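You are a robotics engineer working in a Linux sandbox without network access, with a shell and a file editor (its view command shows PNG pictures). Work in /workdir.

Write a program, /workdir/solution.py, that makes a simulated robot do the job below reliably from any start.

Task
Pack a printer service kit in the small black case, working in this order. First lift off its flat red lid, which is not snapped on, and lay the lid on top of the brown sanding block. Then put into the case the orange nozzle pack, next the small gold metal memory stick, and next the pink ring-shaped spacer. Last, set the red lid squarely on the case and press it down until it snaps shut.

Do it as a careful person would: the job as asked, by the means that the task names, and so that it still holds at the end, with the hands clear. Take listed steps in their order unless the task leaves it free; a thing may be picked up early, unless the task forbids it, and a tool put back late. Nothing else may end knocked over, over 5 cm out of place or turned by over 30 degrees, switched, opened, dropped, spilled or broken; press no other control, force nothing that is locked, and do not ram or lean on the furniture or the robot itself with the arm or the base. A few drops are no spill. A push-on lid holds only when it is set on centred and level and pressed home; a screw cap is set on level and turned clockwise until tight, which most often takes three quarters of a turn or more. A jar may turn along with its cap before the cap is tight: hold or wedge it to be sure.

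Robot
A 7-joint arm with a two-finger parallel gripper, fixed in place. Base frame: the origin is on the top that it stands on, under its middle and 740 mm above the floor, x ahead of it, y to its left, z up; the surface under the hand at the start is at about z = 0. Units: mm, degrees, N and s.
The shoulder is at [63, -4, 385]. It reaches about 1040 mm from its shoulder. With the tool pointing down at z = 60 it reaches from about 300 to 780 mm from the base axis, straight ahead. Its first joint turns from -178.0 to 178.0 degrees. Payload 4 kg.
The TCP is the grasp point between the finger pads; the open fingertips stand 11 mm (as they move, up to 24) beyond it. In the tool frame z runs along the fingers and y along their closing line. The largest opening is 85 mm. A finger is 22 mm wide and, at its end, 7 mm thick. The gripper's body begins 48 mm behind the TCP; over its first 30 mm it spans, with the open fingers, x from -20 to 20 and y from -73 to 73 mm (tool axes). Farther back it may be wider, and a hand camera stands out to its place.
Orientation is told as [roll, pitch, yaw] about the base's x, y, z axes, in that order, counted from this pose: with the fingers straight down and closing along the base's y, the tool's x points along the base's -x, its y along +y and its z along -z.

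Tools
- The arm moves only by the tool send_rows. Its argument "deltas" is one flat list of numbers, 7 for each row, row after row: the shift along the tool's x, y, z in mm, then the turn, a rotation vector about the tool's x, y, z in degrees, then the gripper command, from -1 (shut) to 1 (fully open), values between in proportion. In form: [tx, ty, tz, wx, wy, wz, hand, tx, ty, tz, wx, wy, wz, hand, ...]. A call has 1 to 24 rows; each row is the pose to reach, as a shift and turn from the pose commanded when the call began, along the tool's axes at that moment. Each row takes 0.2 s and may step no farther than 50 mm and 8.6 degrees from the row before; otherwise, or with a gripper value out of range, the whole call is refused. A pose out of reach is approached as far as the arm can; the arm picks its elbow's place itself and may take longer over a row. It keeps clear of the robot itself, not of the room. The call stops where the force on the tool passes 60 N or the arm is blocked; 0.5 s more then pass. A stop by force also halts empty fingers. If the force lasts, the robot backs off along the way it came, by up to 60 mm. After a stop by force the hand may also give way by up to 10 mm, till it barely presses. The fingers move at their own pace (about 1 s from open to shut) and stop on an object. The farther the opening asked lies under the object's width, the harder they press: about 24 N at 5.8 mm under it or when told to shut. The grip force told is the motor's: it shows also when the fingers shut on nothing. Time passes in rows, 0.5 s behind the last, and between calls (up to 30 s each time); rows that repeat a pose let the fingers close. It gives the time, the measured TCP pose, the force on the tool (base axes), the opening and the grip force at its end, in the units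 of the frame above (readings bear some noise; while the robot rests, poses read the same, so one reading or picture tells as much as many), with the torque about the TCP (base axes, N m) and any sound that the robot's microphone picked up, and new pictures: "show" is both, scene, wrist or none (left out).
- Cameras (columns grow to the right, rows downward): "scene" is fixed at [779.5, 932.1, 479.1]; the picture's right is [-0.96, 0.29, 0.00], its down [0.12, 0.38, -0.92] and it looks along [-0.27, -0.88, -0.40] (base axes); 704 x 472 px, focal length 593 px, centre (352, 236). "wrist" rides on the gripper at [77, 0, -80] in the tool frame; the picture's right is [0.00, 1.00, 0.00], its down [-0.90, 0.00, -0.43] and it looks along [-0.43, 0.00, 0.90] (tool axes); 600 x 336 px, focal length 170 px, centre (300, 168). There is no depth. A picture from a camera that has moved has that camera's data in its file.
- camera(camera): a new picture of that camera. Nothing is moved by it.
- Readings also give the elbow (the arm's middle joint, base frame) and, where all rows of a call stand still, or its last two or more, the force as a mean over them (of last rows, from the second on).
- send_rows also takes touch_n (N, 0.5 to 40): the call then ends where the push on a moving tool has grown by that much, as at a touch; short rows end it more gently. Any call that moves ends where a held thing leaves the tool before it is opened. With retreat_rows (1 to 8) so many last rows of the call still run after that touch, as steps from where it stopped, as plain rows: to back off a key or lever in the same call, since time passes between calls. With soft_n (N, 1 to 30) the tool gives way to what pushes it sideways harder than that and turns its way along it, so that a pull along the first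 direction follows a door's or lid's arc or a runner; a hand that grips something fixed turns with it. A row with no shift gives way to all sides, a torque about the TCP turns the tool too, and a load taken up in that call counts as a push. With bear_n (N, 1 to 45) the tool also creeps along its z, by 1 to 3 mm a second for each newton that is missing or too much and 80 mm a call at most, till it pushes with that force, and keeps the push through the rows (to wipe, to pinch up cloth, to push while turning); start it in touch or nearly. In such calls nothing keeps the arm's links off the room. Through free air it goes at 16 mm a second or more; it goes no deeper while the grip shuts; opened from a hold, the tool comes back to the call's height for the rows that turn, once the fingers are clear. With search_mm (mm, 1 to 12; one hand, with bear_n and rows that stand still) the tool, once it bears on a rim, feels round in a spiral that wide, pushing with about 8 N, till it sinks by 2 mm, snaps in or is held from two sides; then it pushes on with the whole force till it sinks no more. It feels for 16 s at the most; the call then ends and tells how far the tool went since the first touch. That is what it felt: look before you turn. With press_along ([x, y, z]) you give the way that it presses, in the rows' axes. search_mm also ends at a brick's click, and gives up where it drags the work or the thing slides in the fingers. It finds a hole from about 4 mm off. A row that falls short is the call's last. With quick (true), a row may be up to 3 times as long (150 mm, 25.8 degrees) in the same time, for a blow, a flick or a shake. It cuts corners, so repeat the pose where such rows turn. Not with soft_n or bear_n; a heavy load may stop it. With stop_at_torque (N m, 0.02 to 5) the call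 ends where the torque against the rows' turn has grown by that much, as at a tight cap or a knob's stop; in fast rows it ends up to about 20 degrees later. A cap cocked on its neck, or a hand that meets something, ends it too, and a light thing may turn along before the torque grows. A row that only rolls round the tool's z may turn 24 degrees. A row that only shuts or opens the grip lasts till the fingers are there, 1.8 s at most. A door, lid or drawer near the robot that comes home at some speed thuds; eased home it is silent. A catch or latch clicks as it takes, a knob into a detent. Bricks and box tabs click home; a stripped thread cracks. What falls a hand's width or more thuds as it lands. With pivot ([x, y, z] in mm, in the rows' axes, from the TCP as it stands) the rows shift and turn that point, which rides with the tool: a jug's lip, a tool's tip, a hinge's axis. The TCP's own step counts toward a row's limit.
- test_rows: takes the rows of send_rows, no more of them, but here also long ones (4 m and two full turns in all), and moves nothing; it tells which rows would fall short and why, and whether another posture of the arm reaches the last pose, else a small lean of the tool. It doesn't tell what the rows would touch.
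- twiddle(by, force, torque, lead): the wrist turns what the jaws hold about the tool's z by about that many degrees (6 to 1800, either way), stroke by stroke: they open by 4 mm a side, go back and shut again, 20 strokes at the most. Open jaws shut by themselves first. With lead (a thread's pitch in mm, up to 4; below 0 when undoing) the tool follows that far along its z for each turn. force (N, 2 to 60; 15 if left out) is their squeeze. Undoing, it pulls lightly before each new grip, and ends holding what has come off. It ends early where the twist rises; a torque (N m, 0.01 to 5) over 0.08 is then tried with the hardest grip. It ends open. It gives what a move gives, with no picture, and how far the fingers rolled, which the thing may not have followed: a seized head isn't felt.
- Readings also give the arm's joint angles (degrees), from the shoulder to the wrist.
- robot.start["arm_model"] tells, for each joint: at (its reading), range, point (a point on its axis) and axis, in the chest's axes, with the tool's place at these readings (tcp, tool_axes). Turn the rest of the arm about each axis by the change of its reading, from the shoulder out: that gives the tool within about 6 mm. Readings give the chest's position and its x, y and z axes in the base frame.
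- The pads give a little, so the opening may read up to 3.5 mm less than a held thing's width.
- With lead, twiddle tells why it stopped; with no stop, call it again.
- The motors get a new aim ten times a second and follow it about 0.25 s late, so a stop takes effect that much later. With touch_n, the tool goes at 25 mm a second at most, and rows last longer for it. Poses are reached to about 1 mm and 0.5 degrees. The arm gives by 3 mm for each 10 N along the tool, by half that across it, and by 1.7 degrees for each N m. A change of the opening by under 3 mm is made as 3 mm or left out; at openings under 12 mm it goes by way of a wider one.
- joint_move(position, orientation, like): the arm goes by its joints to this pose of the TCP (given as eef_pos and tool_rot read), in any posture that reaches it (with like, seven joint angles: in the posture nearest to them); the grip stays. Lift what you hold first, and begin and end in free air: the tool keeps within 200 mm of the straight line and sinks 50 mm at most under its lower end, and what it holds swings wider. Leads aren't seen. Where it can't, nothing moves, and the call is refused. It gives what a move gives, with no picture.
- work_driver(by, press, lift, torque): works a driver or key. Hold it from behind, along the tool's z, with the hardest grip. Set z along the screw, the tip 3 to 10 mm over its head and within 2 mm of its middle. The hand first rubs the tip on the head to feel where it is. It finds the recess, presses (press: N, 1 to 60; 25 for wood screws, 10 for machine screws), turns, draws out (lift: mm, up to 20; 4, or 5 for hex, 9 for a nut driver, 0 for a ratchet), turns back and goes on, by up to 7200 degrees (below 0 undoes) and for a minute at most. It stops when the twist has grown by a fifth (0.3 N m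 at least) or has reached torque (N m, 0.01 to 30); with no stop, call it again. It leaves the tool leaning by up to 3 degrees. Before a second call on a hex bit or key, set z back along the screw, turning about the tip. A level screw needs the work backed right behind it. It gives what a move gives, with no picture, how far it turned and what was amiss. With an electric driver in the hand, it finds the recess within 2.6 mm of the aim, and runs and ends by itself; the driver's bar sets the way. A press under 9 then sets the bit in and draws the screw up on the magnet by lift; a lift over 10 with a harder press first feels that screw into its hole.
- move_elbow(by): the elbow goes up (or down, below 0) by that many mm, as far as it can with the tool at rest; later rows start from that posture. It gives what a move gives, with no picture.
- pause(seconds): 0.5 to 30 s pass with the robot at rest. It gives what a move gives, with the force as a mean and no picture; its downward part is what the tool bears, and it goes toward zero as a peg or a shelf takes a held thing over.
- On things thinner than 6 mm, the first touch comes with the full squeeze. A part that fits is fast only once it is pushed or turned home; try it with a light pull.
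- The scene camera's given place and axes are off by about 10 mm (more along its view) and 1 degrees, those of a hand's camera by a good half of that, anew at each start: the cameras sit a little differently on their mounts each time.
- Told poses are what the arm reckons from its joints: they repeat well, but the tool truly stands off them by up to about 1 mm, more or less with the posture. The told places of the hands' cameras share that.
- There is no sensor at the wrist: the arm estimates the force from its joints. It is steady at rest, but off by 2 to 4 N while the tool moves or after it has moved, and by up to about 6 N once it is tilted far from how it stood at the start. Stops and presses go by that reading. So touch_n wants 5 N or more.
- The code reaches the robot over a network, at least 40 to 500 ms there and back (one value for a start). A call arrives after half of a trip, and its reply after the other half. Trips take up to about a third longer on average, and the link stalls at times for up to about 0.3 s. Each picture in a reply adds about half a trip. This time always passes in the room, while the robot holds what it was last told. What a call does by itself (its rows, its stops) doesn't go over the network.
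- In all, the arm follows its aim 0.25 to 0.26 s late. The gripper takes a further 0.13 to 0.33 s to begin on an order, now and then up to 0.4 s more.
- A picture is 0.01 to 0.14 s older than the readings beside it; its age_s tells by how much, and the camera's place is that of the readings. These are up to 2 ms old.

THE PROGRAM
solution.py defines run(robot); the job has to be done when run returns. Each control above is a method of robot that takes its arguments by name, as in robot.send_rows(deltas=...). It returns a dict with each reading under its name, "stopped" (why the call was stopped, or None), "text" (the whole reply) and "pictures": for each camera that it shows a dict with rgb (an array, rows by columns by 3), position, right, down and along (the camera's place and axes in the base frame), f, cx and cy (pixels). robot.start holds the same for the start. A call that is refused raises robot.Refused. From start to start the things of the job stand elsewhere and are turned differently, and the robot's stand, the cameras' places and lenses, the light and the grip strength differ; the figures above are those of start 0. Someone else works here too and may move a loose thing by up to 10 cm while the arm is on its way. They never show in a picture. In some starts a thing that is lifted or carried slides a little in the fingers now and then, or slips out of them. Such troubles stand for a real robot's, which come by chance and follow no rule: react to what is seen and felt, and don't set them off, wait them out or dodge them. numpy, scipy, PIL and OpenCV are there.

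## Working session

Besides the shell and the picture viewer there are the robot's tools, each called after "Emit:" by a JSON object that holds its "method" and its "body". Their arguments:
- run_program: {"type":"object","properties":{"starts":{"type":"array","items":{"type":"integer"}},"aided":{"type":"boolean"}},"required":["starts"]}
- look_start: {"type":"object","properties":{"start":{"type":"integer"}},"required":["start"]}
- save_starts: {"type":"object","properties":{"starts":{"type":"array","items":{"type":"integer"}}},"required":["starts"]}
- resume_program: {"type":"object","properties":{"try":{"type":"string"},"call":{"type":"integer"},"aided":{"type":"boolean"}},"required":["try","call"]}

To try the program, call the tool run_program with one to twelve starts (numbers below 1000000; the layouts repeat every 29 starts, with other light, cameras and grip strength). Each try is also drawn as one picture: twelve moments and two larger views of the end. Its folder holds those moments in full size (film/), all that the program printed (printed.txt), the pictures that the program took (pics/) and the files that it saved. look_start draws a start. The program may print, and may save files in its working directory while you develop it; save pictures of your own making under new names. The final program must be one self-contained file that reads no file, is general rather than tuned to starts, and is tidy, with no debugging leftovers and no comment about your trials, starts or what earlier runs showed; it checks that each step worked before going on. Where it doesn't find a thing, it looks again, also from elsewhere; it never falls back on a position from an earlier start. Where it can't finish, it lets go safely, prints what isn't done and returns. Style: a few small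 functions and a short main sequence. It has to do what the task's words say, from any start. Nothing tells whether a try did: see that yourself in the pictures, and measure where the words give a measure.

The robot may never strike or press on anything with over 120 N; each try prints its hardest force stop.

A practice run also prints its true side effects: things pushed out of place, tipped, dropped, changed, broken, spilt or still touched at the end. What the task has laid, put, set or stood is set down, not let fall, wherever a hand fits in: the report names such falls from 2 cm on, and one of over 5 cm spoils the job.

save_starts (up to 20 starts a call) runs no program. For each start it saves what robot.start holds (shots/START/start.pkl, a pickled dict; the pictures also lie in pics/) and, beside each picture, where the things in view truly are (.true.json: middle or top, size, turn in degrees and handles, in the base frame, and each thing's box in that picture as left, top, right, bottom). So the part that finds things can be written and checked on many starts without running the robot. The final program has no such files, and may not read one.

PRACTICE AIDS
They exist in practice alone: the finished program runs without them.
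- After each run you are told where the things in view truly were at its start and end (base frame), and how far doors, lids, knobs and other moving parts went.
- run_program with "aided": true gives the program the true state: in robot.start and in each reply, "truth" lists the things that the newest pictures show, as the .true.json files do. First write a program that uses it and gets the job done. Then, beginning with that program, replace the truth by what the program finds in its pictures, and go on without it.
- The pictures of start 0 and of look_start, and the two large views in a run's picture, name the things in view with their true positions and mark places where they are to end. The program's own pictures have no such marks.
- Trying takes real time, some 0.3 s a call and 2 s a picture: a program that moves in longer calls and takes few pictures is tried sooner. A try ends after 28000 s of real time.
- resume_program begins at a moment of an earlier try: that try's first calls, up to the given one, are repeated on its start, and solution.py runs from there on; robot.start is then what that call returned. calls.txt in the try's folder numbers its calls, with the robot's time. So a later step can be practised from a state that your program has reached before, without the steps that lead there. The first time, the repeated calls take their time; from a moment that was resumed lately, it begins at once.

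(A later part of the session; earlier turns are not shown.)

View /tmp/o.png

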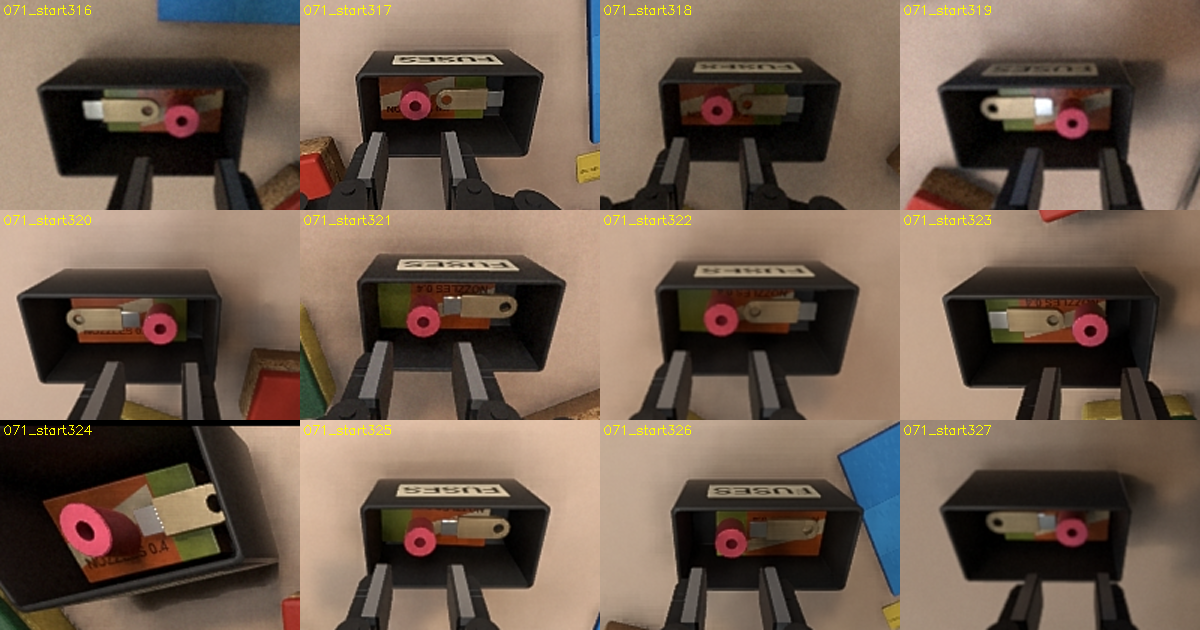

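View /workdir/runs/071_start327/film.png

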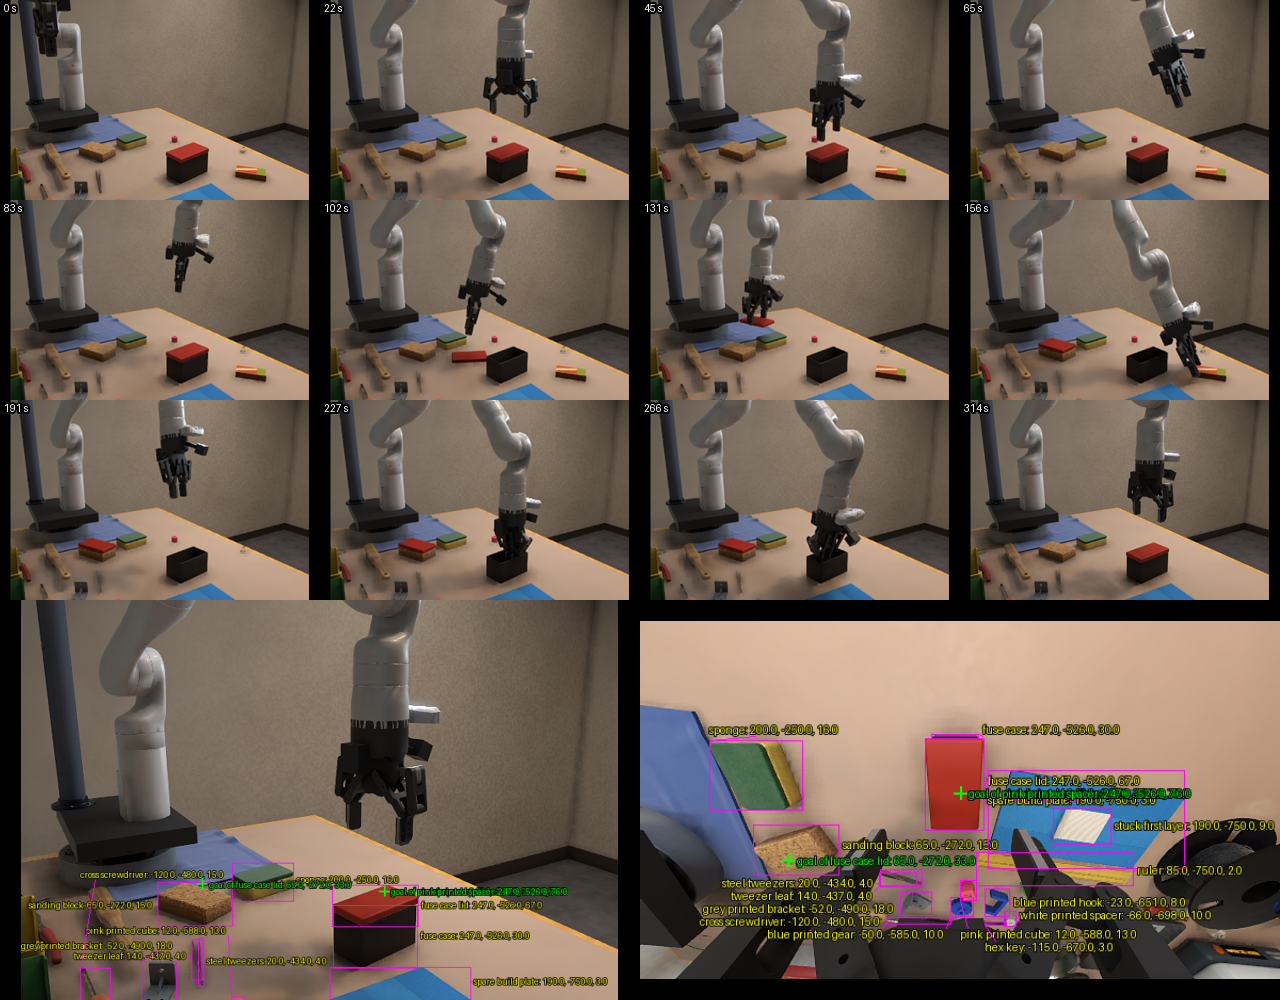

